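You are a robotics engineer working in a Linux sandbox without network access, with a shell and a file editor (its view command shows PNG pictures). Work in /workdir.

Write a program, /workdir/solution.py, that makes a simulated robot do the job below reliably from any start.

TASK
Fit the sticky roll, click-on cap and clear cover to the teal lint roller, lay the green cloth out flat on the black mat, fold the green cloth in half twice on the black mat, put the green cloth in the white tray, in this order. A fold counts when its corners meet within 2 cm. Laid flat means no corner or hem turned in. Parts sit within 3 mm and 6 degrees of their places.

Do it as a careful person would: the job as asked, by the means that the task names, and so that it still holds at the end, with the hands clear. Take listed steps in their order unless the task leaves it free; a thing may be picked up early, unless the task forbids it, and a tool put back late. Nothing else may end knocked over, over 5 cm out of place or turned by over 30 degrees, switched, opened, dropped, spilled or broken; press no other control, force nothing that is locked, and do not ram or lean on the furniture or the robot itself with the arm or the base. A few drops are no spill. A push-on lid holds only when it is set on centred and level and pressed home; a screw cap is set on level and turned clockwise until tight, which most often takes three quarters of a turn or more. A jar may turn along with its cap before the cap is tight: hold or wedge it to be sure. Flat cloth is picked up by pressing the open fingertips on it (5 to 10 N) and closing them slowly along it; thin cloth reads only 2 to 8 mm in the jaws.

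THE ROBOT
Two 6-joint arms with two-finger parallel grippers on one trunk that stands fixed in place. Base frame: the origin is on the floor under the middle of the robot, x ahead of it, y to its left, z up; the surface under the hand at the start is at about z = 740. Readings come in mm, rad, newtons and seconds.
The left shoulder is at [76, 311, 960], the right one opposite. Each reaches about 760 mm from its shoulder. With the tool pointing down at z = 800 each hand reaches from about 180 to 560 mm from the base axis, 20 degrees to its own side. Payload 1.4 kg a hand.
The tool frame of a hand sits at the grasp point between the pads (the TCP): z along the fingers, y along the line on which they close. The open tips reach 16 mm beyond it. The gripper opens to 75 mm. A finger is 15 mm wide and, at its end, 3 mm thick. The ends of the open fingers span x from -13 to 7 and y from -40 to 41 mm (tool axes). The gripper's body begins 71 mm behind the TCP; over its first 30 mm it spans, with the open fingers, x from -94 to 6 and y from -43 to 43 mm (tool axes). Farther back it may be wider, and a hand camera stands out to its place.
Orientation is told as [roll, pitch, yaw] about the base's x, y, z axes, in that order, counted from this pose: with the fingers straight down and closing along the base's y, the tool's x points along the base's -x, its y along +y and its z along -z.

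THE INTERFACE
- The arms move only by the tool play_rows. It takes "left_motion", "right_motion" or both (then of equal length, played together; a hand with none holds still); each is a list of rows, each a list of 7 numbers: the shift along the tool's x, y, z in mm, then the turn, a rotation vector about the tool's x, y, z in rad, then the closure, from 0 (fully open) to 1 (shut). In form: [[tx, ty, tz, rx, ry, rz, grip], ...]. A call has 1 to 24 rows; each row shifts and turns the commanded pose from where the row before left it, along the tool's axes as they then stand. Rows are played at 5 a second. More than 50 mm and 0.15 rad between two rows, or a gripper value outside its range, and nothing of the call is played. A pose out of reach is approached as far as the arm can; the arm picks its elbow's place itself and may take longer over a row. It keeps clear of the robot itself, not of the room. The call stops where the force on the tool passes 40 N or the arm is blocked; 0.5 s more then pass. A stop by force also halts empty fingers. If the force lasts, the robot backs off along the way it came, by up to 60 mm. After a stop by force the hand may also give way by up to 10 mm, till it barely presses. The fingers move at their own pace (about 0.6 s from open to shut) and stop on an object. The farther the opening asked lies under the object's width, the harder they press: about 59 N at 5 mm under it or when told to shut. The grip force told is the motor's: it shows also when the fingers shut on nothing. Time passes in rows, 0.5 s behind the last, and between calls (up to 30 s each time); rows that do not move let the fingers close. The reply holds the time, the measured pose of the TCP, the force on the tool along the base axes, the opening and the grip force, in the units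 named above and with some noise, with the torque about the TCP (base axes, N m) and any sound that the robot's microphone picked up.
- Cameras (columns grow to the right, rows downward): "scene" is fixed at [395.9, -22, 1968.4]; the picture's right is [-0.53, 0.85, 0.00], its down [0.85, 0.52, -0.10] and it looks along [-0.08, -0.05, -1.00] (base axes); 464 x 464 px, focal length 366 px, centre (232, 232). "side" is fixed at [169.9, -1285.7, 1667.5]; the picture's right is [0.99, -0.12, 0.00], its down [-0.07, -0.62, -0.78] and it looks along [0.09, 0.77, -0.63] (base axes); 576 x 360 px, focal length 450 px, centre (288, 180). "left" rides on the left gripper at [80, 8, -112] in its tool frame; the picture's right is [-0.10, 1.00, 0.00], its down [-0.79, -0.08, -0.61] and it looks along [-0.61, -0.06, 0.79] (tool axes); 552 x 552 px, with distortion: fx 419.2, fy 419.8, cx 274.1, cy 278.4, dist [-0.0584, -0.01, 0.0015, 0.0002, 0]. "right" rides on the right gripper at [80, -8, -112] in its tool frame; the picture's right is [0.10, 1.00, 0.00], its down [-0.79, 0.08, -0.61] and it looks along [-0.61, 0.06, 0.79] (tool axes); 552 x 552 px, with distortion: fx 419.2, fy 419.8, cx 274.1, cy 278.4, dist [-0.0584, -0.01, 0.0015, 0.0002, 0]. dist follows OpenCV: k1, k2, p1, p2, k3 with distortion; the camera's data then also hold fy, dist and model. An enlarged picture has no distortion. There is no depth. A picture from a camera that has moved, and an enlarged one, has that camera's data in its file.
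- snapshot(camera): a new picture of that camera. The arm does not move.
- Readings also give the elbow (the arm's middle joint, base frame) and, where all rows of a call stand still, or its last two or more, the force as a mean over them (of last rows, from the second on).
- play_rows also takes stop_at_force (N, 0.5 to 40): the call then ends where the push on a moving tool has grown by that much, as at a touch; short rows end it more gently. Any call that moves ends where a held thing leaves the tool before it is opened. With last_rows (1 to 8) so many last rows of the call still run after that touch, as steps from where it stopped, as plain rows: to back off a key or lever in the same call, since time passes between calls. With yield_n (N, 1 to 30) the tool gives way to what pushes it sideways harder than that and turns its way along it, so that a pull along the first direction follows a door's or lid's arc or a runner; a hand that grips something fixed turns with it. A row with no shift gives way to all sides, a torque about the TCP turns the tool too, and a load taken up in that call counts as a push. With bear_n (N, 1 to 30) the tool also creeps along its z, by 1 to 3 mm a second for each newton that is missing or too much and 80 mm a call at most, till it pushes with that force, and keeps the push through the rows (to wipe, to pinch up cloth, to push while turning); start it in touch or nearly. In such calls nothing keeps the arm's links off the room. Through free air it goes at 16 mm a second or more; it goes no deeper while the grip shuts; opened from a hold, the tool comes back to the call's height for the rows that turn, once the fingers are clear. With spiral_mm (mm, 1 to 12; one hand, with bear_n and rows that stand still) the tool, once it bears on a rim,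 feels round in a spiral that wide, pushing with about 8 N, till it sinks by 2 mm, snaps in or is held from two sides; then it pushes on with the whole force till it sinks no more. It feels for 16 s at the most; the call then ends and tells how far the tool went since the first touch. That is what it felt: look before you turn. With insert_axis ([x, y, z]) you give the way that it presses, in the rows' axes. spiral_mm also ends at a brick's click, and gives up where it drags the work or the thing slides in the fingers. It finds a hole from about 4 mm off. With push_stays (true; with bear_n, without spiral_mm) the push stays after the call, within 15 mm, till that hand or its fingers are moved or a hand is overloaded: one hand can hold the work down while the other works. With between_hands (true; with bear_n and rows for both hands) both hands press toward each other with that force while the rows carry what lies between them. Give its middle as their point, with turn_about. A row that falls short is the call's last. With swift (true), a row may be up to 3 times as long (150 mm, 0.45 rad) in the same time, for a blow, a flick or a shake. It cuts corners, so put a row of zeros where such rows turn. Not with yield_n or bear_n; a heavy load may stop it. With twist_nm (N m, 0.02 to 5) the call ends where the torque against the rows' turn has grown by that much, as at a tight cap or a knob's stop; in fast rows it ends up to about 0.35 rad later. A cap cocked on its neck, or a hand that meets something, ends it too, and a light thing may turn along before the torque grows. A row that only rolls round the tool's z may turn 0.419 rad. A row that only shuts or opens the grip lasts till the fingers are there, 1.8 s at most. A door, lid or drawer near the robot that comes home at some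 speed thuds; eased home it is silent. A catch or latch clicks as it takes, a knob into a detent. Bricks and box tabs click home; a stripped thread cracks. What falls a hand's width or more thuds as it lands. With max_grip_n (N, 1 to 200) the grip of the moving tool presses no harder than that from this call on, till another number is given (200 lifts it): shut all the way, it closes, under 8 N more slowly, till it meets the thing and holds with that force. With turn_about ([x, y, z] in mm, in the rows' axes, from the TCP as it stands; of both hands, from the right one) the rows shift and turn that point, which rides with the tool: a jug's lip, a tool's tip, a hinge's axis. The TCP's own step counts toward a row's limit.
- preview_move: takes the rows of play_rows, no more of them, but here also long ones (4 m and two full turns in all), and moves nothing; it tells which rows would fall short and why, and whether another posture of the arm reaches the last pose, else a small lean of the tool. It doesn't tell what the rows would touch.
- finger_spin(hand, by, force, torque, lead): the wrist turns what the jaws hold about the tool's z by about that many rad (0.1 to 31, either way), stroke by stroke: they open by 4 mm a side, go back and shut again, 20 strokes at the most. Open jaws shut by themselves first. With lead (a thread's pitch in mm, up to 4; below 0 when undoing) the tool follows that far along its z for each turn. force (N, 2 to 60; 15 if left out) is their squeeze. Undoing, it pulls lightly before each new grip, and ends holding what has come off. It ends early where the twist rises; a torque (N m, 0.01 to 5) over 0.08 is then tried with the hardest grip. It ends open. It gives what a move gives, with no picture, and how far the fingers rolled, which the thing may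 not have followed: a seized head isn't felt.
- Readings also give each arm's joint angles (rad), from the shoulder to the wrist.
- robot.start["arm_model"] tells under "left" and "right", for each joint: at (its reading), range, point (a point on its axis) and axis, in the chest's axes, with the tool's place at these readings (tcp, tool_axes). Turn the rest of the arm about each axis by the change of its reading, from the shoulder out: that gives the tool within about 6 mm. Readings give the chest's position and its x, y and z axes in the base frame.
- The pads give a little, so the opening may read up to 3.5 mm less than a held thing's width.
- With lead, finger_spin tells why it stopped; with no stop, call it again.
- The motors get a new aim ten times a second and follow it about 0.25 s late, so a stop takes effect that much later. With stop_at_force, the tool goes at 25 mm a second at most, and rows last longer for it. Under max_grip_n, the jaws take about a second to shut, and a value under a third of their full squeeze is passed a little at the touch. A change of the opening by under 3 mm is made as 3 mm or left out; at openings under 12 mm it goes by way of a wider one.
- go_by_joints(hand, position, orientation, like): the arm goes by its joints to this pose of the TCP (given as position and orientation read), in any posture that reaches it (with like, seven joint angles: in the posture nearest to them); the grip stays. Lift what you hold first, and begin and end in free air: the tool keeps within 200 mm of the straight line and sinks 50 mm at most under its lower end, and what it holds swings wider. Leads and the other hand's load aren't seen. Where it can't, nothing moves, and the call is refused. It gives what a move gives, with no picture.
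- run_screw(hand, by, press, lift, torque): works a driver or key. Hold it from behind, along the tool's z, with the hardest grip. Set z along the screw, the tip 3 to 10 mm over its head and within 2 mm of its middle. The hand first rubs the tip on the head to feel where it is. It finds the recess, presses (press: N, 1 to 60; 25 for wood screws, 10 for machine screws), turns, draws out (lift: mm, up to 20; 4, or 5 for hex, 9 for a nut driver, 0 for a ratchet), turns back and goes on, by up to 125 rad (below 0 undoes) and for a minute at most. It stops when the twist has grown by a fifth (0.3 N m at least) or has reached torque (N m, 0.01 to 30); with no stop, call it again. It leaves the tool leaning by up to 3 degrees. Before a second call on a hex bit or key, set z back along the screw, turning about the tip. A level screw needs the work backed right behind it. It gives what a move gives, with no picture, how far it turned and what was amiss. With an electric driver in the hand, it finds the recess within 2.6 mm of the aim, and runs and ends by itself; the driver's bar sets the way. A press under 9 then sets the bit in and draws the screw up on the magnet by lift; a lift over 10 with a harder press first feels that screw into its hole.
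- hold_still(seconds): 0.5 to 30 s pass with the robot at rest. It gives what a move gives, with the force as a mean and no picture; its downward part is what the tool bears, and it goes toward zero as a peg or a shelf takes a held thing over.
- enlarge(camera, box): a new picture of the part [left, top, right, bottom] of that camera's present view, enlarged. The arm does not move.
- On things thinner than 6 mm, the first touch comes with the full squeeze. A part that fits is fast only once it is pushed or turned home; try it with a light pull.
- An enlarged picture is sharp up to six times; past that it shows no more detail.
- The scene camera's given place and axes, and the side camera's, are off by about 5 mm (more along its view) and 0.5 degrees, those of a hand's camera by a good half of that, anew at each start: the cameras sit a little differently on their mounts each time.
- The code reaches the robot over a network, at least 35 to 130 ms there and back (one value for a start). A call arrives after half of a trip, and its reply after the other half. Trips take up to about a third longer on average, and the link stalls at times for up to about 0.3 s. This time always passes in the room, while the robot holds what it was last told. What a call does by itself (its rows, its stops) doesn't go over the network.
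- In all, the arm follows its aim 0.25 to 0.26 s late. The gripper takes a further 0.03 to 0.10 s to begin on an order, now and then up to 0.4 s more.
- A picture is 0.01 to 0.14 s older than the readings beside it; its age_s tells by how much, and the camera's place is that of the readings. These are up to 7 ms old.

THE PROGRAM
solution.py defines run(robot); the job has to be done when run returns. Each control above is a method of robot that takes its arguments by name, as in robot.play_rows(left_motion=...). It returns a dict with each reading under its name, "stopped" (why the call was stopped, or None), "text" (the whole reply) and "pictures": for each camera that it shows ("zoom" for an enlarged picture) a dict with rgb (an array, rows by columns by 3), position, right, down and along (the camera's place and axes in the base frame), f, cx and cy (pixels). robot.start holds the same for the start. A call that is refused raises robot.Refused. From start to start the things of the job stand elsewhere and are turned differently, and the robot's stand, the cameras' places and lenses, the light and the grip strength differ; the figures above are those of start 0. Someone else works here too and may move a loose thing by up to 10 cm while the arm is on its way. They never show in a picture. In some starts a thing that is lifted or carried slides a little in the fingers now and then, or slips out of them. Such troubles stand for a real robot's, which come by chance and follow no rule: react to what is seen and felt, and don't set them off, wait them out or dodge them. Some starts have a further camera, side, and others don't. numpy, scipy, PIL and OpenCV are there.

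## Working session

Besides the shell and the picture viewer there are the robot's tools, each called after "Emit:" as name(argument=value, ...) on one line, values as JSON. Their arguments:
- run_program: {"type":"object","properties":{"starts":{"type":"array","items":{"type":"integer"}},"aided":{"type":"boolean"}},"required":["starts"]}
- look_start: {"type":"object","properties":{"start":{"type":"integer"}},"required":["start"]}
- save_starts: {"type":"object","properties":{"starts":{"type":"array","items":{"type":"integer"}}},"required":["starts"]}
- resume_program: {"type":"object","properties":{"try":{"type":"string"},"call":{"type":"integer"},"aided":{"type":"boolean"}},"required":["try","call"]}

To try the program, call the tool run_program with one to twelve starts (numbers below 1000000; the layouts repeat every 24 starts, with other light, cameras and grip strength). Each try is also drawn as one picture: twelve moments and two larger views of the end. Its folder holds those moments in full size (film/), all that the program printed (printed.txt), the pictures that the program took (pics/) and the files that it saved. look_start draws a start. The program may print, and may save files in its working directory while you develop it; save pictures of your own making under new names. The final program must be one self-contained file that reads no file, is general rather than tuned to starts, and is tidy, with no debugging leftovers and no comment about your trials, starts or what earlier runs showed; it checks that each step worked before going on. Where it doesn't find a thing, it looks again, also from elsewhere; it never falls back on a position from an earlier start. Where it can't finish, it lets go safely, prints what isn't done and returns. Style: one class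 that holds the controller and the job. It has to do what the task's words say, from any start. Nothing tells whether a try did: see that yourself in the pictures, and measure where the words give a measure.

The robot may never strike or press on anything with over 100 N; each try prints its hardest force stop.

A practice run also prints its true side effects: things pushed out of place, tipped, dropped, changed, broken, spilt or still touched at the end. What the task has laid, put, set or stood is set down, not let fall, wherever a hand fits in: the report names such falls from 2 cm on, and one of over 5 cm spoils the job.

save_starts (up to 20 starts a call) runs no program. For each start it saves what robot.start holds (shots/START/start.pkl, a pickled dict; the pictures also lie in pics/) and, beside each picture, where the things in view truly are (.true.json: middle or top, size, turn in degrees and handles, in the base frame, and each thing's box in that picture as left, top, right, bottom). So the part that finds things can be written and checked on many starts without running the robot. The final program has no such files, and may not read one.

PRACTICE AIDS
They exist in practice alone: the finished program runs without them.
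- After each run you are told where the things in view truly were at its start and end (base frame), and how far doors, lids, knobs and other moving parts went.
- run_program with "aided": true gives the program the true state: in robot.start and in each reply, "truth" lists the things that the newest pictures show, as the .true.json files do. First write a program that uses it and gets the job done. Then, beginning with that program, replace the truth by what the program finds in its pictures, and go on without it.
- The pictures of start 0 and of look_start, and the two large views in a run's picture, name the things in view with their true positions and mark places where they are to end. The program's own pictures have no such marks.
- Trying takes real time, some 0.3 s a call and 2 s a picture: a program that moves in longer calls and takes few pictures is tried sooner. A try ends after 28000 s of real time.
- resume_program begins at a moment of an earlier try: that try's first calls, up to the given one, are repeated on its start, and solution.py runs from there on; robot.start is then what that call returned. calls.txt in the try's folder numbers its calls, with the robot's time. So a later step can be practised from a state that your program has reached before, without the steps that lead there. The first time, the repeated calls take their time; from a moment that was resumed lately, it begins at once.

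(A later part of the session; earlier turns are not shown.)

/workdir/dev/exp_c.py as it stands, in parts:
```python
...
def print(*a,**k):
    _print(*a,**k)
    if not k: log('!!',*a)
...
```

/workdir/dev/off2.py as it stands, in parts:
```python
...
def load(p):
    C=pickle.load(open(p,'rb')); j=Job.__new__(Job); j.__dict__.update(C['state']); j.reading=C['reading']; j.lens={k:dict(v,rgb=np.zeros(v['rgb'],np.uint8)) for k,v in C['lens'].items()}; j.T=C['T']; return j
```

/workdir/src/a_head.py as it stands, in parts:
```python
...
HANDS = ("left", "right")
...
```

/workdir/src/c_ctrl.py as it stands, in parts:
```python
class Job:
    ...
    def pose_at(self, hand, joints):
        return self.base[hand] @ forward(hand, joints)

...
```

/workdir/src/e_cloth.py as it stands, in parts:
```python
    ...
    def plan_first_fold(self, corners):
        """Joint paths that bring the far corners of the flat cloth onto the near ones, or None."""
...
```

```bash
cd /workdir; cat src/b_shape.py; cat dev/hid.py
```

```text
# ---------------------------------------------------------------- the cloth's outline

def cloth_outline(view, low, high, step=1.5):
    """The outline of the cloth on the table, counterclockwise with a point each mm, or None."""
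    plan = plan_image(view, low, high, TABLE + 2.0, step)
    core = tinted(plan, view["cast"], "cloth")
    if core.sum() * step ** 2 < 2000.0:
        return None
    balanced = cv2.GaussianBlur(plan.astype(np.float32), (0, 0), 0.7) / np.exp(np.insert(view["cast"], 1, 0.0))
    green = balanced[..., 1] - balanced[..., [0, 2]].max(axis=2)
    patch = blobs(ndimage.binary_dilation(core, iterations=3) & (green > 0.4 * np.median(green[core])), 1)[0]
    contour = cv2.findContours(patch.astype(np.uint8), cv2.RETR_EXTERNAL, cv2.CHAIN_APPROX_NONE)[0][0][:, 0, ::-1]
    points = ndimage.gaussian_filter1d(low + step * contour, 1.5, axis=0, mode="wrap")
    points = np.vstack([points, points[0]])[::1 if area(points) > 0 else -1]
    way = np.append(0.0, np.cumsum(np.linalg.norm(np.diff(points, axis=0), axis=1)))
    return np.column_stack([np.interp(np.arange(way[-1]), way, column) for column in points.T])


def cross(a, b):
    return a[..., 0] * b[..., 1] - a[..., 1] * b[..., 0]


def area(outline):
    return cross(outline, np.roll(outline, -1, axis=0)).sum() / 2


def direction(vectors):
    return np.arctan2(vectors[..., 1], vectors[..., 0])


def wrapped(angles):
    return (angles + np.pi) % (2 * np.pi) - np.pi


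def bends(outline, near, far):
    """By how much the outline turns left at each point, judged by the stretches before and after it."""
    before = np.roll(outline, near, axis=0) - np.roll(outline, far, axis=0)
    after = np.roll(outline, -far, axis=0) - np.roll(outline, -near, axis=0)
    return wrapped(direction(after) - direction(before))


def sharp_points(outline, least):
    """Indices of the points at which the outline turns left sharply, by at least so much."""
    bend = bends(outline, 0, 12)
    return np.flatnonzero((bend == ndimage.maximum_filter1d(bend, 25, mode="wrap")) & (bend > least))


def straight_run(outline, index, sense):
    """How far the outline goes on from a corner, forward (1) or backward (-1), till it bends off."""
    points = outline[(index + sense * np.arange(430)) % len(outline)]
    headings = direction(points[12:] - points[:-12])
    for length in range(20, 400):
        if (abs(wrapped(headings[length] - headings[length - 14])) > deg(25)
                or abs(wrapped(headings[length] - direction(points[40] - points[4]))) > deg(35)):
            return length + 4
    return 400


def squareness(outline):
    """How much each point of the outline looks like a corner of the cloth lying flat, from 0 to 1."""
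    close, wide = bends(outline, 3, 15) - deg(88), bends(outline, 4, 45) - deg(90)
    return np.exp(-(close / deg(25)) ** 2 - (wide / deg(30)) ** 2)


def inside(outline, index, depth):
    """The point that lies so far inside the outline at a corner or on an edge."""
    before, here, after = outline[(index + np.array([-35, 0, 35])) % len(outline)]
    tangents = unit([here - before, after - here])
    normals = tangents[:, ::-1] * [-1, 1]
    return here + depth * normals.sum(axis=0) / max(1.0 + normals[0] @ normals[1], 0.6)


def edge_grips(outline):
    """Pairs of points on straight stretches that begin at a square corner, as (merit, first, second).

    The points go counterclockwise. Two corners that lie a side of the cloth apart have a merit over 1.
    """
    square, sharp, grips = squareness(outline), sharp_points(outline, deg(45)), []
    for first, second in itertools.permutations(sharp, 2):
        chord = np.linalg.norm(outline[second] - outline[first])
        if abs(chord - CLOTH_SIDE) < 22.0 and (second - first) % len(outline) < 1.06 * chord:
            merit = 2.0 * np.sqrt(square[first] * square[second]) * np.exp(-((chord - CLOTH_SIDE) / 25.0) ** 2)
            grips.append((merit, inside(outline, first, INSET), inside(outline, second, INSET)))
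    for corner, sense in itertools.product(sharp, (1, -1)):
        straight = straight_run(outline, corner, sense)
        for run in np.unique(np.minimum(straight, [215, 280])) if straight > 135 else ():
            points = [inside(outline, corner, INSET), inside(outline, corner + sense * (run - 36), INSET)]
            grips.append((square[corner] * run / 320, *points[::sense]))
    return grips


def parallax(view, points, height):
    """The way from where points appear on the table to where they are, if they lie so high over it."""
    eye = view["pose"][:3, 3]
    return (eye[:2] - points) * height / (eye[2] - TABLE)


def quadrangle(outline, view, heights=(0.0, 0.0, 0.0, 0.0)):
    """The corners (near left, near right, far right, far left) of four straight sides fitted to an outline.

    `heights` tells how high over the table the near, right, far and left side are seen.
    Also returns by how much the outline strays from the sides or misses a corner.
    """
    box = cv2.boxPoints(cv2.minAreaRect(outline.astype(np.float32))).astype(float)
    box = box[np.argsort((direction(box - box.mean(axis=0)) - np.pi / 2) % (2 * np.pi))]
    ends = [np.argmax(outline @ (corner - box.mean(axis=0))) for corner in box]
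    middles, normals, lowered, stray = [], [], [], 0.0
    for start, end, height in zip(ends, np.roll(ends, -1), heights):
        side = outline[(start + np.arange((end - start) % len(outline) + 1)) % len(outline)]
        side = side + parallax(view, side, height)
        inner = side[len(side) // 20:len(side) - len(side) // 20]
        middles.append(inner.mean(axis=0))
        normals.append(np.linalg.eigh((inner - middles[-1]).T @ (inner - middles[-1]))[1][:, 0])
        stray = max(stray, np.abs((inner - middles[-1]) @ normals[-1]).max())
        lowered.append(side)
    offsets, lowered = np.sum(np.multiply(middles, normals), axis=1), np.vstack(lowered)
    corners = np.array([np.linalg.lstsq([normals[i - 1], normals[i]], offsets[[i - 1, i]], rcond=None)[0]
                        for i in range(4)])
    return corners, max(stray, np.linalg.norm(lowered[:, None] - corners, axis=2).min(axis=0).max())


def side_lengths(corners):
    return np.linalg.norm(np.roll(corners, -1, axis=0) - corners, axis=1)


def cloth_axes(corners):
    """The ways ahead and to the left along the sides of a quadrangle."""
    return unit([corners[2] + corners[3] - corners[0] - corners[1], corners[0] + corners[3] - corners[1] - corners[2]])


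def near_corners(outlines, before):
    """The near left and near right corner, each from its own outline, not far aside of where they lay before."""
    ahead, leftward = cloth_axes(before)
    return np.array([outline[np.argmax(outline @ way - 0.2 * np.abs(cross(way, outline - corner)))]
                     for outline, corner, way in zip(outlines, before, (leftward - ahead, -leftward - ahead))])


def right_edge(outline):
    """Slope and place of the right edge of an outline given from its near right corner, which may be out of sight."""
    lengths = np.arange(30.0, 131.0, 2.0)
    edge = np.array([outline[np.abs(outline[:, 0] - length) < 1.0, 1].min() for length in lengths])
    return np.polyfit(lengths, edge, 1)[0], edge[:15].mean()


def find_tray(view, low, high, step, shine):
    """Place and turn (x, y, yaw) of the tray, or None: a square of edges along a thin bright rim.

    `shine` is the weight of the rim, which shows well only in an enlarged picture.
    """
    plan = plan_image(view, low, high, TABLE + TRAY_RIM, step)
    field, grey = edge_field(plan, 1.5), np.log(plan.astype(np.float32).mean(axis=2) + 12.0)
    bright = np.tanh((cv2.GaussianBlur(grey, (0, 0), 1.0 / step) - cv2.medianBlur(grey, 5)) / 0.04)
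    bare = ~ndimage.binary_dilation(tinted(plan, view["cast"], "cloth"), iterations=3)
    grid, best = np.moveaxis(np.mgrid[-144:145:step, -144:145:step], 0, -1), (0.45 - 0.35 * shine, None)
    for yaw in deg(np.arange(-44, 46, 2)):
        scores = []
        for facing in yaw + np.arange(4) * np.pi / 2:
            across, along = np.moveaxis(grid @ turn(2, facing)[:2, :2], -1, 0)
            rim = np.exp(-((across - TRAY_SIDE / 2) / (1.25 * step)) ** 2) * (np.abs(along) < 0.42 * TRAY_SIDE)
            signs = bare * (shine * bright + (1.0 - shine) * field @ [-np.cos(2 * facing), np.sin(2 * facing)])
            template = np.float32(rim / rim.sum())
            scores.append(cv2.filter2D(np.float32(signs), -1, template, borderType=cv2.BORDER_CONSTANT))
        score = (np.mean(scores, axis=0) + np.min(scores, axis=0)) / 2
        if score.max() > best[0]:
            best = score.max(), np.append(low + step * np.array(np.unravel_index(score.argmax(), score.shape)), yaw)
    return best[1]


def fold_arc(start, end, rise, last_height):
    """The way of the fingertips that turn a half of the cloth over from one point to another."""
    shares = np.array([0.0, 0.0, 0.3, 0.55, 0.85, 1.0])
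    heights = np.array([0.0, 0.0, 0.33, 0.38, 0.2, 0.0]) * rise * np.linalg.norm(end - start)
    heights += TABLE + np.array([2.0, 20.0, 2.0, 2.0, 2.0, last_height])
    return np.column_stack([start + np.outer(shares, end - start), heights, shares])


def tip_pose(tips, rotation):
    """The tool with the middle between its fingertips at a point."""
    return make_pose(tips - rotation @ [1.5, 0.0, TIP], rotation)


def fingertips(pose):
    return transform(pose, [[1.5, 0.0, TIP]])[..., 0, :]


def hem_depth(view, outline, corner, along, inward):
    """How far inward of a corner the top layer ends: its hem is the innermost sharp line, or else the outline."""
    lengths, depths, slopes = np.arange(12.0, 42.0), np.arange(-14.0, 70.0, 0.5), np.linspace(-0.45, 0.45, 19)
    local = (outline - corner) @ np.array([along, inward]).T
    border = np.array([local[np.abs(local[:, 0] - length) < 1.0, 1].min(initial=40.0) for length in lengths])
    across = np.maximum(depths[:, None] + slopes[:, None, None] * (lengths - lengths[0]), border + 3.5)
    points = corner + lengths[:, None] * along + across[..., None] * inward
    profiles = sample(brightness(view, 0.0), project(view, on_table(points) + 2.0 * UP), 0.0).mean(axis=2)
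    fine, broad = (ndimage.gaussian_filter1d(profiles, width, order=1) for width in (1.3, 5.0))
    lines = np.abs(fine - broad).max(axis=0)
    peaks = (lines == ndimage.maximum_filter1d(lines, 13)) & (lines > 3.0 * np.median(lines[depths > 20.0]))
    return (depths[peaks][-1] if peaks.any() else border[0]) + parallax(view, corner, 5.0) @ inward


def layer_corners(view, outline, corner, ways):
    """Where layers are seen to end at a corner of the folded cloth, measured along the two ways of its sides."""
    near = outline[np.argsort(np.linalg.norm(outline - corner, axis=1))[:90]]
    steps = near[np.argmin(near @ (ways + 0.45 * ways[::-1]).T, axis=0)]
    top = [hem_depth(view, outline, corner, along, inward) for inward, along in (ways, ways[::-1])]
    return np.vstack([(steps - corner) @ ways.T, top])


exec(open('dev/off2.py').read())
np.set_printoptions(precision=1)
def line_corner(outline,corner,ways,a=10.0,b=36.0):
    for _ in range(1):
        corner=outline[np.argmin(outline@ways.sum(0)/1.0+0.2*np.abs(cross(ways.sum(0),outline-corner)))]
        local=(outline-corner)@ways.T; L=np.arange(a,b,2.0)
        d=[np.array([local[np.abs(local[:,1-k]-l)<1.0,k].min(initial=40.0) for l in L]) for k in (0,1)]
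        return corner+np.array([np.median(x) for x in d])@ways
rows=[]
for f in sorted(glob.glob('runs/105*/data.pkl')):
    D=pickle.load(open(f,'rb')); V=D['v']; mat=D['state']['mat']
    for i,v in enumerate(V):
        if v['camera']=='left' and 'first_fold' in v['tag'] and V[i-1]['camera']=='scene' and len(V)>i+4 and [w['camera'] for w in V[i:i+5]]==['left','right','left','right','scene']:
            def ol(w): return cloth_outline(w,mat[:2]-330,mat[:2]+330)
            c=quadrangle(ol(V[i-1]),V[i-1])[0]; ax=cloth_axes(c); S=ol(V[i+4]); T=np.array(V[i+4]['truth']['green cloth']['own_corners']); T0=np.array(V[i-1]['truth']['green cloth']['own_corners'])
            d=T0[:,:2]-T0[:,:2].mean(0); o=[np.argmax(d@w) for w in ([-1,1],[-1,-1],[1,1],[1,-1])]
            B=[cloth_outline(V[i+k],c[k]-150,c[k]+150,1.0) for k in (0,1)]; A=[cloth_outline(V[i+2+k],c[k]-150,c[k]+150,1.0) for k in (0,1)]
            fb,fa,fs=near_corners(B,c),near_corners(A,c),near_corners([S,S],c)
            for k in (0,1):
                ways=ax*[[1],[2*k-1]]; t=np.maximum(ways@(T[o[k],:2]-T[o[k+2],:2]),0)
                lb,la,ls=(line_corner(x,c[k],ways) for x in (B[k],A[k],S)); q=quadrangle(S,V[i+4],(3,5,12,5))[0][k]
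                r=[t,ways@(fb[k]-fa[k]+fs[k]-q),ways@(lb-la),ways@(ls-q),ways@(fb[k]-lb),ways@(lb-q)]; rows.append(r); print(f[9:17],v['tag'][:5],k,*r)
R=np.array(rows)
for k in (0,1):
  for name,X in (('far',R[k::2,1]-R[k::2,0]),('line',R[k::2,2]-R[k::2,0]),('scene-q',R[k::2,3]),('far-line',R[k::2,4]),('abs',R[k::2,5]-R[k::2,0])): print(k,name,X.mean(0),X.std(0))
print()
for f in sorted(glob.glob('runs/105*/data.pkl')):
    D=pickle.load(open(f,'rb')); V=D['v']; mat=D['state']['mat']
    for i,v in enumerate(V):
        if v['camera']=='left' and 'first_fold' in v['tag'] and V[i-1]['camera']=='scene' and len(V)>i+4 and [w['camera'] for w in V[i:i+5]]==['left','right','left','right','scene']:
            def ol(w): return cloth_outline(w,mat[:2]-330,mat[:2]+330)
            c=quadrangle(ol(V[i-1]),V[i-1])[0]; ax=cloth_axes(c); T0,T1,T2=(np.array(V[i+m]['truth']['green cloth']['own_corners']) for m in (-1,0,4))
            d=T0[:,:2]-T0[:,:2].mean(0); o=[np.argmax(d@w) for w in ([-1,1],[-1,-1],[1,1],[1,-1])]; s=''
            for k in (0,1):
                lb,la=(line_corner(cloth_outline(V[i+m+k],c[k]-150,c[k]+150,1.0),c[k],ax*[[1],[2*k-1]]) for m in (0,2))
                s+=f" | true drag {(T1-T0)[o[k],0]:3.0f} then {(T2-T1)[o[k],0]:3.0f} top {T2[o[k+2],0]-T2[o[k],0]:3.0f}; seen drag {(lb-c[k])[0]:5.1f} then {(la-lb)[0]:5.1f} dq {np.degrees(V[i+2+k]['joints']-V[i+k]['joints'])[3:]}".ljust(98)
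            print(f[9:17],v['tag'][:4],s)
```

```bash
cd /workdir; sed -n 1,140p src/a_head.py; cat src/y_job.py; cat dev/layers.py; cat dev/bias.py
```

```text
"""Assembles a lint roller, then spreads, folds and stows a cloth with two soft arms.

Lengths are in mm, angles in rad, poses are 4 x 4 matrices in the base frame.
"""
import itertools

import cv2
import numpy as np
from scipy import ndimage
from scipy.spatial.distance import cdist, pdist
from scipy.spatial.transform import Rotation

deg = np.radians
UP = np.array([0.0, 0.0, 1.0])
HANDS = ("left", "right")
SIDE = {"left": 1.0, "right": -1.0}
OTHER = {"left": "right", "right": "left"}

# The arms. Joint order: base, shoulder, elbow, wrist pitch, wrist yaw, roll.
TOOL_DOWN = np.diag([-1.0, 1.0, -1.0])
TOOL_AHEAD = np.array([[0.0, 0.0, 1.0], [0.0, 1.0, 0.0], [-1.0, 0.0, 0.0]])
LINKS = np.array([[20.0, 0, 0], [0, 0, 264.0], [245.0, 0, 60.0], [74.0, 0, 0]])
WRIST_TO_TCP = np.array([44.0, 0.0, 166.3])
JOINT_LOW = np.array([-2.4, -0.55, -1.10, -1.47, -1.45, -1.98])
JOINT_HIGH = np.array([2.4, 2.0, 1.40, 1.47, 1.45, 1.98])
STIFFNESS = np.array([75e3, 75e3, 75e3, 17e3, 17e3, 17e3])  # N mm per rad
FRICTION_LAG = deg([0.25, 0.72, 0.42, 0.35, 0.30, 0.32])
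MOTOR_PLAY = deg([0.16, 0.05, 0.01, 0.02, 0.06, 0.04])  # the link trails the motor
WEIGHT_PLAY = deg([0.0, 0.05, 0.0, 0.13, 0.08, 0.07])  # the link hangs on one flank of its gears
FLEX = deg([0.0, 0.05, 0.0, 0.25, 0.36, 0.0])  # per N m
OPENING = 75.0
TIP = 16.0
PINCH_FORCE, PAT_FORCE = 11.5, 8.0  # N, as asked of the motors; their friction takes a part
GENTLE_GRIP, FIRM_GRIP = 10.0, 28.0  # N
NO_LOAD = np.zeros((0, 4))

# Straight pieces of a finger's outline as its camera sees it: two ends and the way outward,
# each as (x, distance from the pad's face, z).
FINGER_EDGES = np.array([
    [[4.6, 0.4, 16.0], [4.6, 1.2, 16.0], [1, 0, 1]],
    [[4.0, 4.7, 12.0], [5.0, 7.4, -8.0], [0, 1, 0]],
    [[6.0, 10.1, -19.0], [6.0, 19.8, -42.0], [0, 1, 0]],
    [[-2.9, 0.0, 14.5], [-7.0, 0.0, 11.0], [0, -1, 0]],
    [[-15.9, 0.0, 1.0], [-37.2, 0.0, -32.0], [0, -1, 0]]])

TABLE = 740.0
MAT_SIZE = np.array([440.0, 490.0])
CLOTH_SIDE = 315.0
PINCH, INSET = 40.0, 14.0  # from which opening, and how far inside its edges, one layer is pinched
WIDE_PINCH, WIDE_INSET = 66.0, 23.0  # the same for two layers
CORNER_INSET = 25.5  # along the diagonal; any deeper, and the open fingers step on the folded cloth
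HOVER = 45.0  # from so high the fingertips come straight down on the cloth
CREASE = 4.0  # the length of cloth that a pinch takes up for good
STAGGER = 5.0  # the first fold ends so far to the right, as the inner layer comes out longer in the second
MEETING = np.linspace(13.0, 18.0, 30)  # for each attempt: corners that look farther apart are folded anew
RECESS = 3.5  # the second fold ends so far ahead, so that the bottom layer shows and can be swept up
SPRING = 56.5  # about how far beyond the fingertips a folded end of two layers comes to lie,
USUAL_DRAG, USUAL_HOLD = 13.0, 39.0  # if their pinch drags the cloth so far and ends so far inside their edge
RETRY_SLOPES = (0.0, 0.04, -0.03)  # how much lower the outer fingertip goes after each pinch that missed
# Distance ahead and height of the fingertips as they lay the hanging cloth down. The way is flat
# where the lower hem touches, so that the hem trails and is not tucked under.
LAYING = ((380, 335), (380, 300), (355, 290), (330, 280), (305, 270), (280, 255), (250, 230), (35, 17), (0, 5))
STROKE = ((0.0, 0.75), (0.45, 0.6), (0.7, 0.3), (0.75, 0.0))  # the way over a flap, in shares of its length
FINE = 4  # points of a joint path between two stations
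SQUARE = np.array([[-1.0, -1.0], [1.0, -1.0], [1.0, 1.0], [-1.0, 1.0]])
TRAY_SIDE, TRAY_FLOOR, TRAY_RIM = 212.0, 4.0, 25.0
TABLE_LOW, TABLE_HIGH = np.array([-240.0, -560.0]), np.array([450.0, 900.0])  # from the mat's middle


class Trouble(Exception):
    """A step of the job could not be done."""


SETBACKS = (Trouble, ValueError, IndexError, cv2.error)  # the others come of pictures that make no sense


# ---------------------------------------------------------------- geometry

def unit(vectors):
    vectors = np.asarray(vectors, float)
    return vectors / np.maximum(np.linalg.norm(vectors, axis=-1, keepdims=True), 1e-9)


def turn(axis, angle):
    """Rotation matrices about the x, y or z axis (0, 1, 2)."""
    angle = np.asarray(angle, float)
    i, j = (axis + 1) % 3, (axis + 2) % 3
    matrix = np.zeros(angle.shape + (3, 3))
    matrix[..., axis, axis] = 1.0
    matrix[..., i, i] = matrix[..., j, j] = np.cos(angle)
    matrix[..., j, i] = np.sin(angle)
    matrix[..., i, j] = -np.sin(angle)
    return matrix


def make_pose(position, rotation):
    position, rotation = np.asarray(position, float), np.asarray(rotation, float)
    pose = np.zeros(np.broadcast_shapes(position.shape[:-1], rotation.shape[:-2]) + (4, 4))
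    pose[..., :3, :3], pose[..., :3, 3], pose[..., 3, 3] = rotation, position, 1.0
    return pose


def small_pose(shift_and_turn):
    return make_pose(shift_and_turn[..., :3], Rotation.from_rotvec(shift_and_turn[..., 3:]).as_matrix())


def tool_pose(position, yaw, tilt, roll=0.0):
    """The tool at a point, its fingers leaning by `tilt` from straight down toward `yaw`."""
    return make_pose(position, turn(2, yaw) @ turn(1, -np.asarray(tilt)) @ turn(0, roll) @ TOOL_DOWN)


def shifted(pose, shift):
    return make_pose(pose[..., :3, 3] + shift, pose[..., :3, :3])


def backed(pose, distance):
    """A tool pose drawn back along the fingers."""
    return shifted(pose, -distance * pose[..., :3, 2])


def transform(pose, points):
    return np.asarray(points, float) @ np.swapaxes(pose[..., :3, :3], -1, -2) + pose[..., None, :3, 3]


def rotation_between(start, end):
    """The rotation vector from one pose to another, in the axes of the first."""
    return Rotation.from_matrix(start[:3, :3].T @ end[:3, :3]).as_rotvec()


def blend(start, end, fractions):
    """Poses on the straight way between two poses."""
    fractions = np.asarray(fractions, float)[:, None]
    turns = Rotation.from_rotvec(fractions * rotation_between(start, end)).as_matrix()
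    return make_pose(start[:3, 3] + fractions * (end[:3, 3] - start[:3, 3]), start[:3, :3] @ turns)


def along_polyline(corners, fractions):
    """Points at given fractions of each side of an open polyline, with the sides' directions."""
    sides = np.diff(corners, axis=0)
    points = corners[:-1, None] + np.asarray(fractions)[None, :, None] * sides[:, None]

    # ------------------------------------------------------------ the whole job

    def see_mat(self):
        for view in self.table_views():
            self.mat = self.find_mat(view)
            if self.mat is not None:
                return
        raise Trouble("the mat is not to be seen")

    def prepare(self):
        """Find the mat and the things about it, and calibrate arms and cameras."""
        for _ in range(3):
            try:
                self.obstacles = {"unseen": [(550.0, 0.0, 900.0, TABLE + 195.0)]}
                for hand in HANDS:
                    self.take_up(hand)
                self.see_mat()
                tallest = max((part_height(name) for name in self.survey()), default=0.0)
                self.obstacles["unseen"] = [(self.mat[0] + 130.0, self.mat[1] + 480.0, 230.0, TABLE + tallest)]
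                self.calibrate()
                return self.forget("unseen")
            except SETBACKS as setback:
                print("Trying again:", setback)
        raise Trouble("the robot could not find its way about the table")

    def come_to_rest(self):
        """Set down whatever is still held, and take the hands clear."""
        self.withdraw()
        if self.held:
            self.set_down()
        self.put_cloth_down()
        self.park()

    def work(self):
        """Do the steps in their order; stop at one that can't be done, and tell what is left."""
        steps = [(self.prepare, "finding the way about the table"),
                 (self.assemble, "fitting roll, cap and cover to the lint roller"),
                 (self.tidy_cloth, "laying the cloth flat, folding it twice and putting it in the tray")]
        try:
            while steps:
                steps[0][0]()
                steps.pop(0)
        except SETBACKS + (self.robot.Refused,) as setback:
            print("Giving up:", setback)
        try:
            self.come_to_rest()
        except SETBACKS as setback:
            print("The hands could not be taken clear:", setback)
        print("Not done: " + "; ".join(name for _, name in steps) if steps else "The job is done.")
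import sys,glob,re,ast,numpy as np,itertools
np.set_printoptions(precision=1,suppress=True,linewidth=200)
def cycles(pats):
  for f in sorted(sum([glob.glob('/workdir/runs/'+p+'/log.txt') for p in pats],[])):
    cur=None; last=None
    for l in open(f):
        m=re.search(r'(\[\[[-\d, \[\]]+\]\]) open',l); c=np.array(ast.literal_eval(m.group(1)),float) if m else None
        if ' FLAT ' in l or ("pinch ['first_fold']" in l and cur is None):
            if cur: yield cur
            d=last[:,:2]-last[:,:2].mean(0); o=[np.argmax(d@w) for w in ([-1,-1],[1,-1],[1,1],[-1,1])]  # LR UR UL LL
            cur=dict(run=f[14:-8],n=l.split()[0],flat=last[o]); st='f1'; 
        if c is not None: last=c
        if cur is None: continue
        m=re.search(r"pinch \['(\w+)'\]",l)
        if m: st={'first_fold':'f1','second_fold':'f2','stow':'st'}.get(m.group(1))
        if st is None or '!!' in l: cur['end']=l[:70].strip() if st else ''; yield cur; cur=None; continue
        if c is not None:
            w=l.split()[3]; w=w+l.split()[4] if w=='carry' else w; cur.setdefault(st+'.'+w,c[o]); cur.setdefault('L'+st+'.'+w,l)
        if l.startswith('   gaps'): cur[st+'.gaps']=[float(x) for x in re.findall(r'\d+\.\d*',l.split(']')[0])]
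    if cur: yield cur
def sp(c,k=2): return max(np.linalg.norm((a-b)[:k]) for a,b in itertools.combinations(c,2))
if __name__=='__main__':
    R=list(cycles(sys.argv[1:])); 
    for r in R:
        if 'f1.SEE' not in r: continue
        a=r['f1.SEE']; s=f"{r['run'][4:]:8}{r['n']:6} F1 UR-LR {str((a[1]-a[0])[:2].astype(int)):10} UL-LL {str((a[2]-a[3])[:2].astype(int)):10} m{np.round(r.get('f1.gaps',[])).astype(int)}".ljust(60)
        for k in ('f2.SEE','st.SEE'):
            if k in r: c=r[k]; d=(c[1:]-c[0]).astype(int); s+=f" | x{d[:,0].tolist()} y{d[:,1].tolist()}".replace(', ',' ').ljust(31)+f"{sp(c):3.0f}/{sp(c,3):2.0f} m{r.get(k[:2]+'.gaps',[-1])[0]:2.0f}"
        print(s,r.get('end','')[16:])
    def stat(name,X): X=np.array(X); print(name,len(X),'median',np.median(X,0).ravel(),' mad',1.48*np.median(np.abs(X-np.median(X,0)),0).ravel())
    stat('F1 UR-LR,UL-LL',[(r['f1.SEE'][[1,2]]-r['f1.SEE'][[0,3]])[:,:2] for r in R if 'f1.SEE' in r])
    for k in ('f2.pinch','f2.carry5','f2.smoothed','f2.SEE','st.pinch','st.carry4','st.carry8','st.released','st.SEE'):
        stat(k+' UR-LR, UL-LL, LL-LR',[(r[k][[1,2,3]]-r[k][[0,3,0]]) for r in R if k in r and 'f1.SEE' in r]) if any(k in r for r in R) else 0
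    stat('f2-f1 change',[((r['f2.SEE']-r['f1.SEE'])[[1,2]]-(r['f2.SEE']-r['f1.SEE'])[[0,3]])[:,:2]*[[1,1],[1,0]] for r in R if 'f2.SEE' in r and 'f1.SEE' in r])
    stat('st-f2 change rel LR',[((r['st.SEE']-r['f2.SEE'])[1:]-(r['st.SEE']-r['f2.SEE'])[0])[:,:2] for r in R if 'st.SEE' in r and 'f2.SEE' in r])
import sys,glob,cv2,json,os,numpy as np
sys.path.insert(0,'/workdir/dev'); from final_v3 import *
np.set_printoptions(precision=0,suppress=True,linewidth=200)
def load(f,cast):
    J=json.load(open(f[:-3]+'json')); rgb=cv2.imread(f)[...,::-1].copy()
    return dict(rgb=rgb,pose=camera_pose(J),f=J['f'],centre=np.array([J['cx'],J['cy']]),cast=cast),J
def folded(run):
    cast=np.median(chroma(cv2.imread(f'{run}/pics/000_scene.png')[...,::-1]),axis=(0,1)); last=(-9,None)
    for f in sorted(glob.glob(f'{run}/pics/*zoom.png'),key=lambda f:int(os.path.basename(f).split('_')[0])):
        n=int(os.path.basename(f).split('_')[0]); J=json.load(open(f[:-3]+'json'))
        if n<150 or J['position'][2]<1600 or J['f']<1000: continue
        v,J=load(f,cast); mid=at_height(v,np.array(v['rgb'].shape[1::-1])/2,TABLE)[:2]
        o=cloth_outline(v,mid-300,mid+300)
        if o is None: continue
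        c,stray=quadrangle(o,v); s=side_lengths(c); kind=None
        if stray<22 and np.abs(s-[319,155,319,155]).max()<28: kind,h='F1',(3,5,12,5)
        if stray<22 and np.abs(s-156).max()<28: kind,h=('F2',(4,5,16,16)) if v['rgb'][5,5:-5].mean()+v['rgb'][-5,5:-5].mean()<200 or np.percentile(v['rgb'].mean(2),10)<70 else ('TR',(10,10,18,18))
        if kind is None or (n-last[0]<=2 and last[1]==kind): continue
        last=n,kind; c,stray=quadrangle(o,v,h); ends={}
        for i in ((0,1) if kind=='F1' else (1,)): ends[i]=layer_corners(v,o,c[i],cloth_axes(c)*[[1],[2*i-1]])
        yield n,kind,f,v,o,c,stray,ends
if __name__=='__main__':
  for run in sum([sorted(glob.glob('/workdir/runs/'+p)) for p in sys.argv[1:]],[]):
    print(os.path.basename(run))
    for n,kind,f,v,o,c,stray,ends in folded(run):
        print(f'  {n:5d} {kind}',' '*(0 if kind=='F1' else 3),side_lengths(c),f'{stray:.0f}',*[f'{e.round().astype(int).tolist()} ={pdist(e).max():.0f}' for e in ends.values()])
```

```bash
cd /workdir; cat dev/off2.py; cat dev/ed.py; ls shots | head -50; ls runs/105_start333; grep -n "first_fold\|!!\|FLAT" runs/105_start333/log.txt | cut -c1-260 | head -60
```

```text
import sys,pickle,glob
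exec(''.join(open(f).read() for f in sorted(glob.glob('/workdir/src/[a-y]_*.py'))))
np.set_printoptions(precision=2,suppress=True,linewidth=200)
def load(p):
    C=pickle.load(open(p,'rb')); j=Job.__new__(Job); j.__dict__.update(C['state']); j.reading=C['reading']; j.lens={k:dict(v,rgb=np.zeros(v['rgb'],np.uint8)) for k,v in C['lens'].items()}; j.T=C['T']; return j
def edit(p,*pairs):
    p='/workdir/src/'+p; s=open(p).read()
    for a,b in zip(pairs[::2],pairs[1::2]):
        assert s.count(a)==1,(p,s.count(a),a); s=s.replace(a,b)
    open(p,'w').write(s)
0
1
10
11
12
13
14
15
16
17
18
19
2
20
21
22
23
3
4
5
6
7
8
9
calls.txt
ck_asm.pkl
ck_cal.pkl
ck_cap.pkl
ck_cover.pkl
ck_f1.pkl
ck_f2.pkl
ck_flat.pkl
ck_roll.pkl
ck_see207.pkl
ck_see221.pkl
ck_see235.pkl
ck_see253.pkl
ck_see271.pkl
ck_see295.pkl
ck_see319.pkl
ck_see355.pkl
ck_see357.pkl
ck_see370.pkl
ck_see383.pkl
ck_see397.pkl
ck_see415.pkl
ck_see432.pkl
ck_see442.pkl
ck_see459.pkl
ck_see484.pkl
ck_see506.pkl
ck_see542.pkl
ck_see_s132.pkl
ck_see_s166.pkl
ck_see_s5.pkl
ck_see_s57.pkl
ck_see_s72.pkl
ck_see_s90.pkl
data.pkl
film
film.png
log.txt
pics
printed.txt
solution.py
70:#271 t=468 r=416 FLAT [[272, 27], [272, -287], [590, -289], [588, 29]]
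72:#278 t=481 r=426  pinch ['first_fold'] [('l', 2.2, [569, 15, 738], [-88, 38]), ('r', 2.6, [568, -276, 740], [89, 13])] [[279, 28, 748], [565, 20, 741], [564, -285, 749], [274, -288, 750]] open 0.95 top 753
108:!! Trying again: the cloth could not be carried: stopped in row 5 (right hand): the held thing left the tool; the commanded pose is now the measured one
113:!! Trying again: the cloth could not be carried: stopped in row 5 (right hand): the held thing left the tool; the commanded pose is now the measured one
125:#415 t=738 r=755 FLAT [[269, 18], [277, -292], [590, -287], [587, 31]]
127:#422 t=751 r=765  MISS first_fold [('left', 0.0, 0, ([577, 19, 738], [-1, 1, 12]), [580, 21, 737], [-89, 33]), ('right', 3.3, 0, ([571, -272, 741], [3, 0, 11]), [558, -273, 740], [91, 12])] [[599, 21, 742], [558, -290, 745], [274, -291, 746], [284, 27, 751
128:!! Trying again: the fingers missed the cloth
134:#432 t=772 r=784 FLAT [[280, 29], [274, -290], [585, -292], [601, 23]]
137:!! Trying again: a hand met something on its way to the cloth
139:#442 t=790 r=796 FLAT [[280, 28], [274, -290], [591, -288], [597, 29]]
142:#451 t=806 r=809  MISS first_fold [('left', 0.0, 1, ([560, 21, 746], [3, -2, 2]), [559, 22, 746], [-81, 44]), ('right', 3.0, 0, ([582, -272, 742], [0, -1, 0]), [580, -272, 743], [90, 16])] [[598, 27, 742], [573, -289, 742], [286, -295, 745], [282, 24, 751]
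143:!! Trying again: the fingers missed the cloth
147:#459 t=820 r=823 FLAT [[279, 26], [284, -294], [590, -290], [600, 25]]
149:#466 t=833 r=831  pinch ['first_fold'] [('l', 3.0, [579, 8, 738], [-89, 46]), ('r', 3.3, [559, -274, 740], [90, 13])] [[578, 17, 742], [558, -291, 743], [281, -289, 745], [297, 29, 751]] open 0.95 top 756
```

```bash
cd /workdir; cat dev/tr_cl.py; cat dev/e12.py; cat dev/dbg.py | head -120
```

```text
def tipof(j,h): return fingertips(j.pose(h))
def ori(j,h): P=j.pose(h); return np.degrees([direction(-P[:3,0]),np.arccos(-P[2,2])]).round().astype(int).tolist()
def ii(x): return np.round(x).astype(int).tolist()
def cl(j):
    t=j.robot.T.get('green cloth')
    return '' if t is None or 'black mat' not in j.robot.T else f"{ii(mine(j,t['own_corners']))} open {t['lies_open']} top {t['top_z']:.0f}"
def side(j,tag,p,half=60):
    if 'side' not in j.lens: return
    L=j.lens['side']; u=project(dict(pose=camera_pose(L),f=L['f'],centre=np.array([L['cx'],L['cy']])),np.array(p,float))
    u=np.clip(u,[half*1.6,half],[576-half*1.6,360-half]); r=j.robot.enlarge(camera='side',box=[int(u[0]-half*1.6),int(u[1]-half),int(u[0]+half*1.6),int(u[1]+half)]); VIEWS.append(dict(camera='side',rgb=r['pictures']['zoom']['rgb'],tag=f'{j.robot.n} {tag}'))
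def save_data(j): dump('data',dict(state=state(j),v=VIEWS))
def seen(j,o):
    VIEWS.pop(-2); c,m=quadrangle(o,j.view); say(j,f'SEE A={area(o)/1e3:.1f} sides {ii(side_lengths(c))} stray {m:.1f}',cl(j)); save_data(j)
    checkpoint(j,'see%d'%j.robot.n)
def pinched(j,r,p,*a,**k):
    say(j,' pinch',j.stack[-1:],[(h[0],j.width(h),ii(tipof(j,h)),ori(j,h)) for h in p],cl(j))
    ([{}]+[v for v in VIEWS if v["camera"]=="scene"])[-1].setdefault('marks',[]).extend(fingertips(j.pose_at(h,q[0])) for h,q in p.items())
trace('see_cloth',seen); trace('pinch',pinched)
trace('carry',lambda j,r,p,a,b,s: say(j,'  carry',b,[(j.width(h),ii(tipof(j,h))) for h in p],cl(j)) if 'spread' not in j.stack or b in (7,11) else 0)
trace('see_close')
trace('release',lambda j,r,*a: say(j,' released',cl(j)))
trace('see_tray',lambda j,r: say(j,'tray',j.tray[:2]-j.mat[:2],np.degrees(j.tray[2])))
trace('land',lambda j,r,p,t: say(j,' targets',{h:ii(x) for h,x in t.items()}))

for n in ('draw_out','lay_out'): trace(n)
trace('spread',lambda j,r: (say(j,'FLAT',ii(r)),checkpoint(j,'flat',c=r)))
trace('first_fold',lambda j,r,*a: (say(j,'FOLD1',ii(side_lengths(r[0])),'lags',ii(r[1])),checkpoint(j,'f1',c=r)))
trace('second_fold',lambda j,r,*a: (say(j,'FOLD2',ii(side_lengths(r))),checkpoint(j,'f2',c=r)))
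trace('stow',lambda j,r,*a: say(j,'STOWED'))
def glimpse(j,tag):
    j.robot.enlarge(camera='scene',box=[0,0,464,464]); say(j,'   '+tag,cl(j))
trace('smooth_out',lambda j,r,*a: say(j,' smoothed',cl(j))); trace('pat',lambda j,r,*a: say(j,' patted',cl(j)))
GAPS=[]; _pdist=pdist
def pdist(x): GAPS.append((_pdist(x).max(),ii(x))); return _pdist(x)
_sf=Job.check_folded
def check_folded(j,*a):
    GAPS.clear()
    try: return _sf(j,*a)
    finally: GAPS and log('   gaps',np.array([g[0] for g in GAPS]),[g[1] for g in GAPS])
Job.check_folded=check_folded; trace('check_folded',lambda j,r,*a: VIEWS[-1].update(folded=(r,a,list(j.stack))))
_sg=Job.set_grips
def set_grips(j,hands,widths,**k):
    if j.stack[-2:-1]==['pinch'] and widths==[0.0]: j.before={h:(ii(tipof(j,h)),ii(j.force(h))) for h in hands}
    _sg(j,hands,widths,**k)
    if j.stack[-2:-1]==['pinch'] and widths==[0.0] and not all(j.holds_cloth(h) for h in hands): say(j,' MISS',j.stack[-3],[(h,j.width(h),j.misses[h],j.before[h],ii(tipof(j,h)),ori(j,h)) for h in hands],cl(j))
Job.set_grips=set_grips

trace('set_grips',lambda j,r,*a,**k: say(j,'   opened',cl(j)) if j.stack[-1:]==['smooth_out'] else 0)
@guarded
def run(j):
    if not RESUMES: j.assemble(); checkpoint(j,'asm')
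    for k in range(5):
        c=j.spread()
        try: j.stow(j.second_fold(*j.first_fold(c,20.0),60.0),60.0)
        except SETBACKS as s: print('Trying again:',str(s)[:60])
        save_data(j)
    j.park()


# ---- development only
import pickle, time, traceback
np.set_printoptions(precision=1, suppress=True, linewidth=200)
class Spy:
    def __init__(s, robot): s.r=robot; s.start=robot.start; s.Refused=robot.Refused; s.n=0; s.truth=robot.start.get('truth'); s.T={t['name']:t for t in s.truth or []}
    def __getattr__(s, name):
        def call(**k):
            s.n+=1
            try: r=getattr(s.r,name)(**k)
            except s.Refused as e: log(f'  #{s.n} {name} REFUSED',e); raise
            for t in r.get('truth') or []: s.T[t['name']]=t
            odd=[l for l in r['text'].split('\n') if not l.startswith(('stops so far','left_','right_','chest','time','taken','left joints allow','right joints allow')) and 'f, cx and cy' not in l]
            if odd: log(f'  #{s.n} {name} t={r.get("time")}:',' | '.join(odd)[:330])
            return r
        return call
def dump(name,x): pickle.dump(x,open(name+'.pkl','wb'))
def slim(v): return {k:x for k,x in v.items()}
def state(j): return {k:v for k,v in j.__dict__.items() if k not in ('robot','reading','lens','view')}
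def true_obstacles(j):
    T=j.robot.T; o={}
    for n,r,top in [('teal lint roller',34,925),('sticky roll',24,840),('clear cover',28,860),('click-on cap',21,753),('green cloth',120,810)]:
        if n in T: o[n]=[(*T[n]['centre'][:2],r,top)]
    return o
def checkpoint(j,tag,**extra):
    lens={k:dict(v,rgb=v['rgb'].shape) for k,v in j.lens.items()}
    dump('ck_'+tag,dict(state=state(j),lens=lens,n=j.robot.n,T=j.robot.T,extra=extra,reading={k:v for k,v in j.reading.items() if k!='pictures'})); tag.startswith("see") or log("checkpoint",tag,"at call",j.robot.n)
def restore(robot):
    import base64,zlib
    r=robot.start; key=min(RESUMES,key=lambda k: np.abs(np.subtract(k,[*r['left_position'],*r['right_position'],r['time']])).sum() if 'left_position' in r else abs(k[-1]-r['time'])); C=pickle.loads(zlib.decompress(base64.b64decode(RESUMES[key]))); j=Job.__new__(Job); j.__dict__.update(C['state']); j.robot=Spy(robot); j.robot.n=C['n']; j.robot.T={**C['T'],**j.robot.T}; j.reading=C['reading']
    j.lens={k:dict(v,rgb=np.zeros(v['rgb'],np.uint8)) for k,v in C['lens'].items()}; j.extra=C['extra']; j.stack=[]; [j.__dict__.setdefault(k,v) for k,v in dict(misses=dict(left=0,right=0),tray=None,view=None,tried=[],toppled=set(),setbacks=0).items()]; return j
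def begin(robot):
    if RESUMES: return restore(robot)
    j=Job(Spy(robot)); j.prepare(); checkpoint(j,'cal'); return j
def mine(j,p):
    m=np.array(j.robot.T['black mat']['top']); return (np.array(p)-m)@turn(2,j.mat[2]).T+[j.mat[0],j.mat[1],740]
NAMES={'roller':'teal lint roller','roll':'sticky roll','cap':'click-on cap','cover':'clear cover','cloth':'green cloth'}
VIEWS=[]; T0=time.time(); LOG=open('log.txt','w')
def log(*a): print(*a,file=LOG,flush=True)
def trace(name,post=None):
    f=getattr(Job,name)
    def g(self,*a,**k):
        self.stack=getattr(self,'stack',[])+[name]
        try: r=f(self,*a,**k)
        finally: self.stack=self.stack[:-1]
        if post: post(self,r,*a,**k)
        return r
    setattr(Job,name,g)
def keep(j,v,*a):
    if 'calibrate' in j.stack: return
    v['tag']=f"{j.robot.n} {'/'.join(j.stack[-2:])}"; VIEWS.append(dict(v,truth=dict(j.robot.T),held=j.held,hold=j.hold,fitted=list(j.fitted),poses=dict(j.poses),width=j.width('left')))
def say(j,*a): log(f"#{j.robot.n} t={j.reading['time']:.0f} r={time.time()-T0:.0f}",*a)
trace('look',keep); trace('calibrate')
def guarded(f):
    def run(robot):
        j=None
        try: j=begin(robot); f(j)
        except Exception: traceback.print_exc(limit=-3); log(traceback.format_exc())
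        if j: dump('data',dict(state=state(j),v=VIEWS))
    return run

Job.force = lambda self, hand: np.array(self.reading.get(hand + "_mean force", self.reading[hand + "_force"]))
```

```bash
cd /workdir; cat > dev/tilt.py <<'E'
exec(open('dev/off2.py').read())
import json
j=load('runs/105_start333/ck_flat.pkl')
print(j.mat, j.obstacles.keys())
def tilts(c):
    p=j.plan_first_fold(c)
    if p is None: return None
    return [int(np.degrees(np.arccos(-j.pose_at(h,p[h][0])[2,2]))) for h in HANDS]
for x0 in (262,272,282,292,302):
    print(x0,[ (y,tilts(np.array([[x0,y+158],[x0,y-158],[x0+316,y-158],[x0+316,y+158]],float))) for y in (-150,-133,-115,-100,-80,-60,-40,0)])
for s in range(24):
    T=json.load(open(glob.glob(f'shots/{s}/pics/*scene*.true.json')[0])); T=T if isinstance(T,list) else T.get('things',T)
    for t in T:
        if t['name']=='black mat': print(s,t.get('top'),t.get('turn'),end=' | ')
E
python3 dev/tilt.py
```

```text
[ 477.73 -203.17    0.  ] dict_keys(['cloth', 'roller', 'tray'])
262 [(-150, [36, 3]), (-133, [31, 4]), (-115, [28, 4]), (-100, [23, 4]), (-80, [19, 4]), (-60, [15, 8]), (-40, [12, 12]), (0, [4, 20])]
272 [(-150, [39, 4]), (-133, [35, 4]), (-115, [31, 8]), (-100, [31, 12]), (-80, [28, 16]), (-60, [23, 20]), (-40, [19, 24]), (0, [7, 32])]
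282 [(-150, [44, 28]), (-133, [39, 24]), (-115, [39, 24]), (-100, [35, 24]), (-80, [31, 24]), (-60, [28, 24]), (-40, [23, 24]), (0, [15, 28])]
292 [(-150, [39, 28]), (-133, [39, 28]), (-115, [44, 24]), (-100, [31, 24]), (-80, [39, 36]), (-60, [36, 36]), (-40, [31, 36]), (0, [24, 36])]
302 [(-150, [43, 27]), (-133, [43, 40]), (-115, [39, 36]), (-100, [39, 31]), (-80, [36, 32]), (-60, [31, 32]), (-40, [31, 32]), (0, [39, 44])]
0 [475.0, -205.0, 740.0] None | 1 [475.0, -55.0, 740.0] None | 2 [475.0, -105.0, 740.0] None | 3 [475.0, -55.0, 740.0] None | 4 [475.0, -155.0, 740.0] None | 5 [425.0, -205.0, 740.0] None | 6 [475.0, -55.0, 740.0] None | 7 [425.0, -105.0, 740.0] None | 8 [425.0, -205.0, 740.0] None | 9 [525.0, -55.0, 740.0] None | 10 [425.0, -105.0, 740.0] None | 11 [425.0, -105.0, 740.0] None | 12 [425.0, -5.0, 740.0] None | 13 [475.0, -55.0, 740.0] None | 14 [475.0, -155.0, 740.0] None | 15 [425.0, -105.0, 740.0] None | 16 [475.0, -155.0, 740.0] None | 17 [425.0, -105.0, 740.0] None | 18 [475.0, -55.0, 740.0] None | 19 [425.0, -5.0, 740.0] None | 20 [475.0, -105.0, 740.0] None | 21 [475.0, -205.0, 740.0] None | 22 [475.0, -5.0, 740.0] None | 23 [525.0, -155.0, 740.0] None | 
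```

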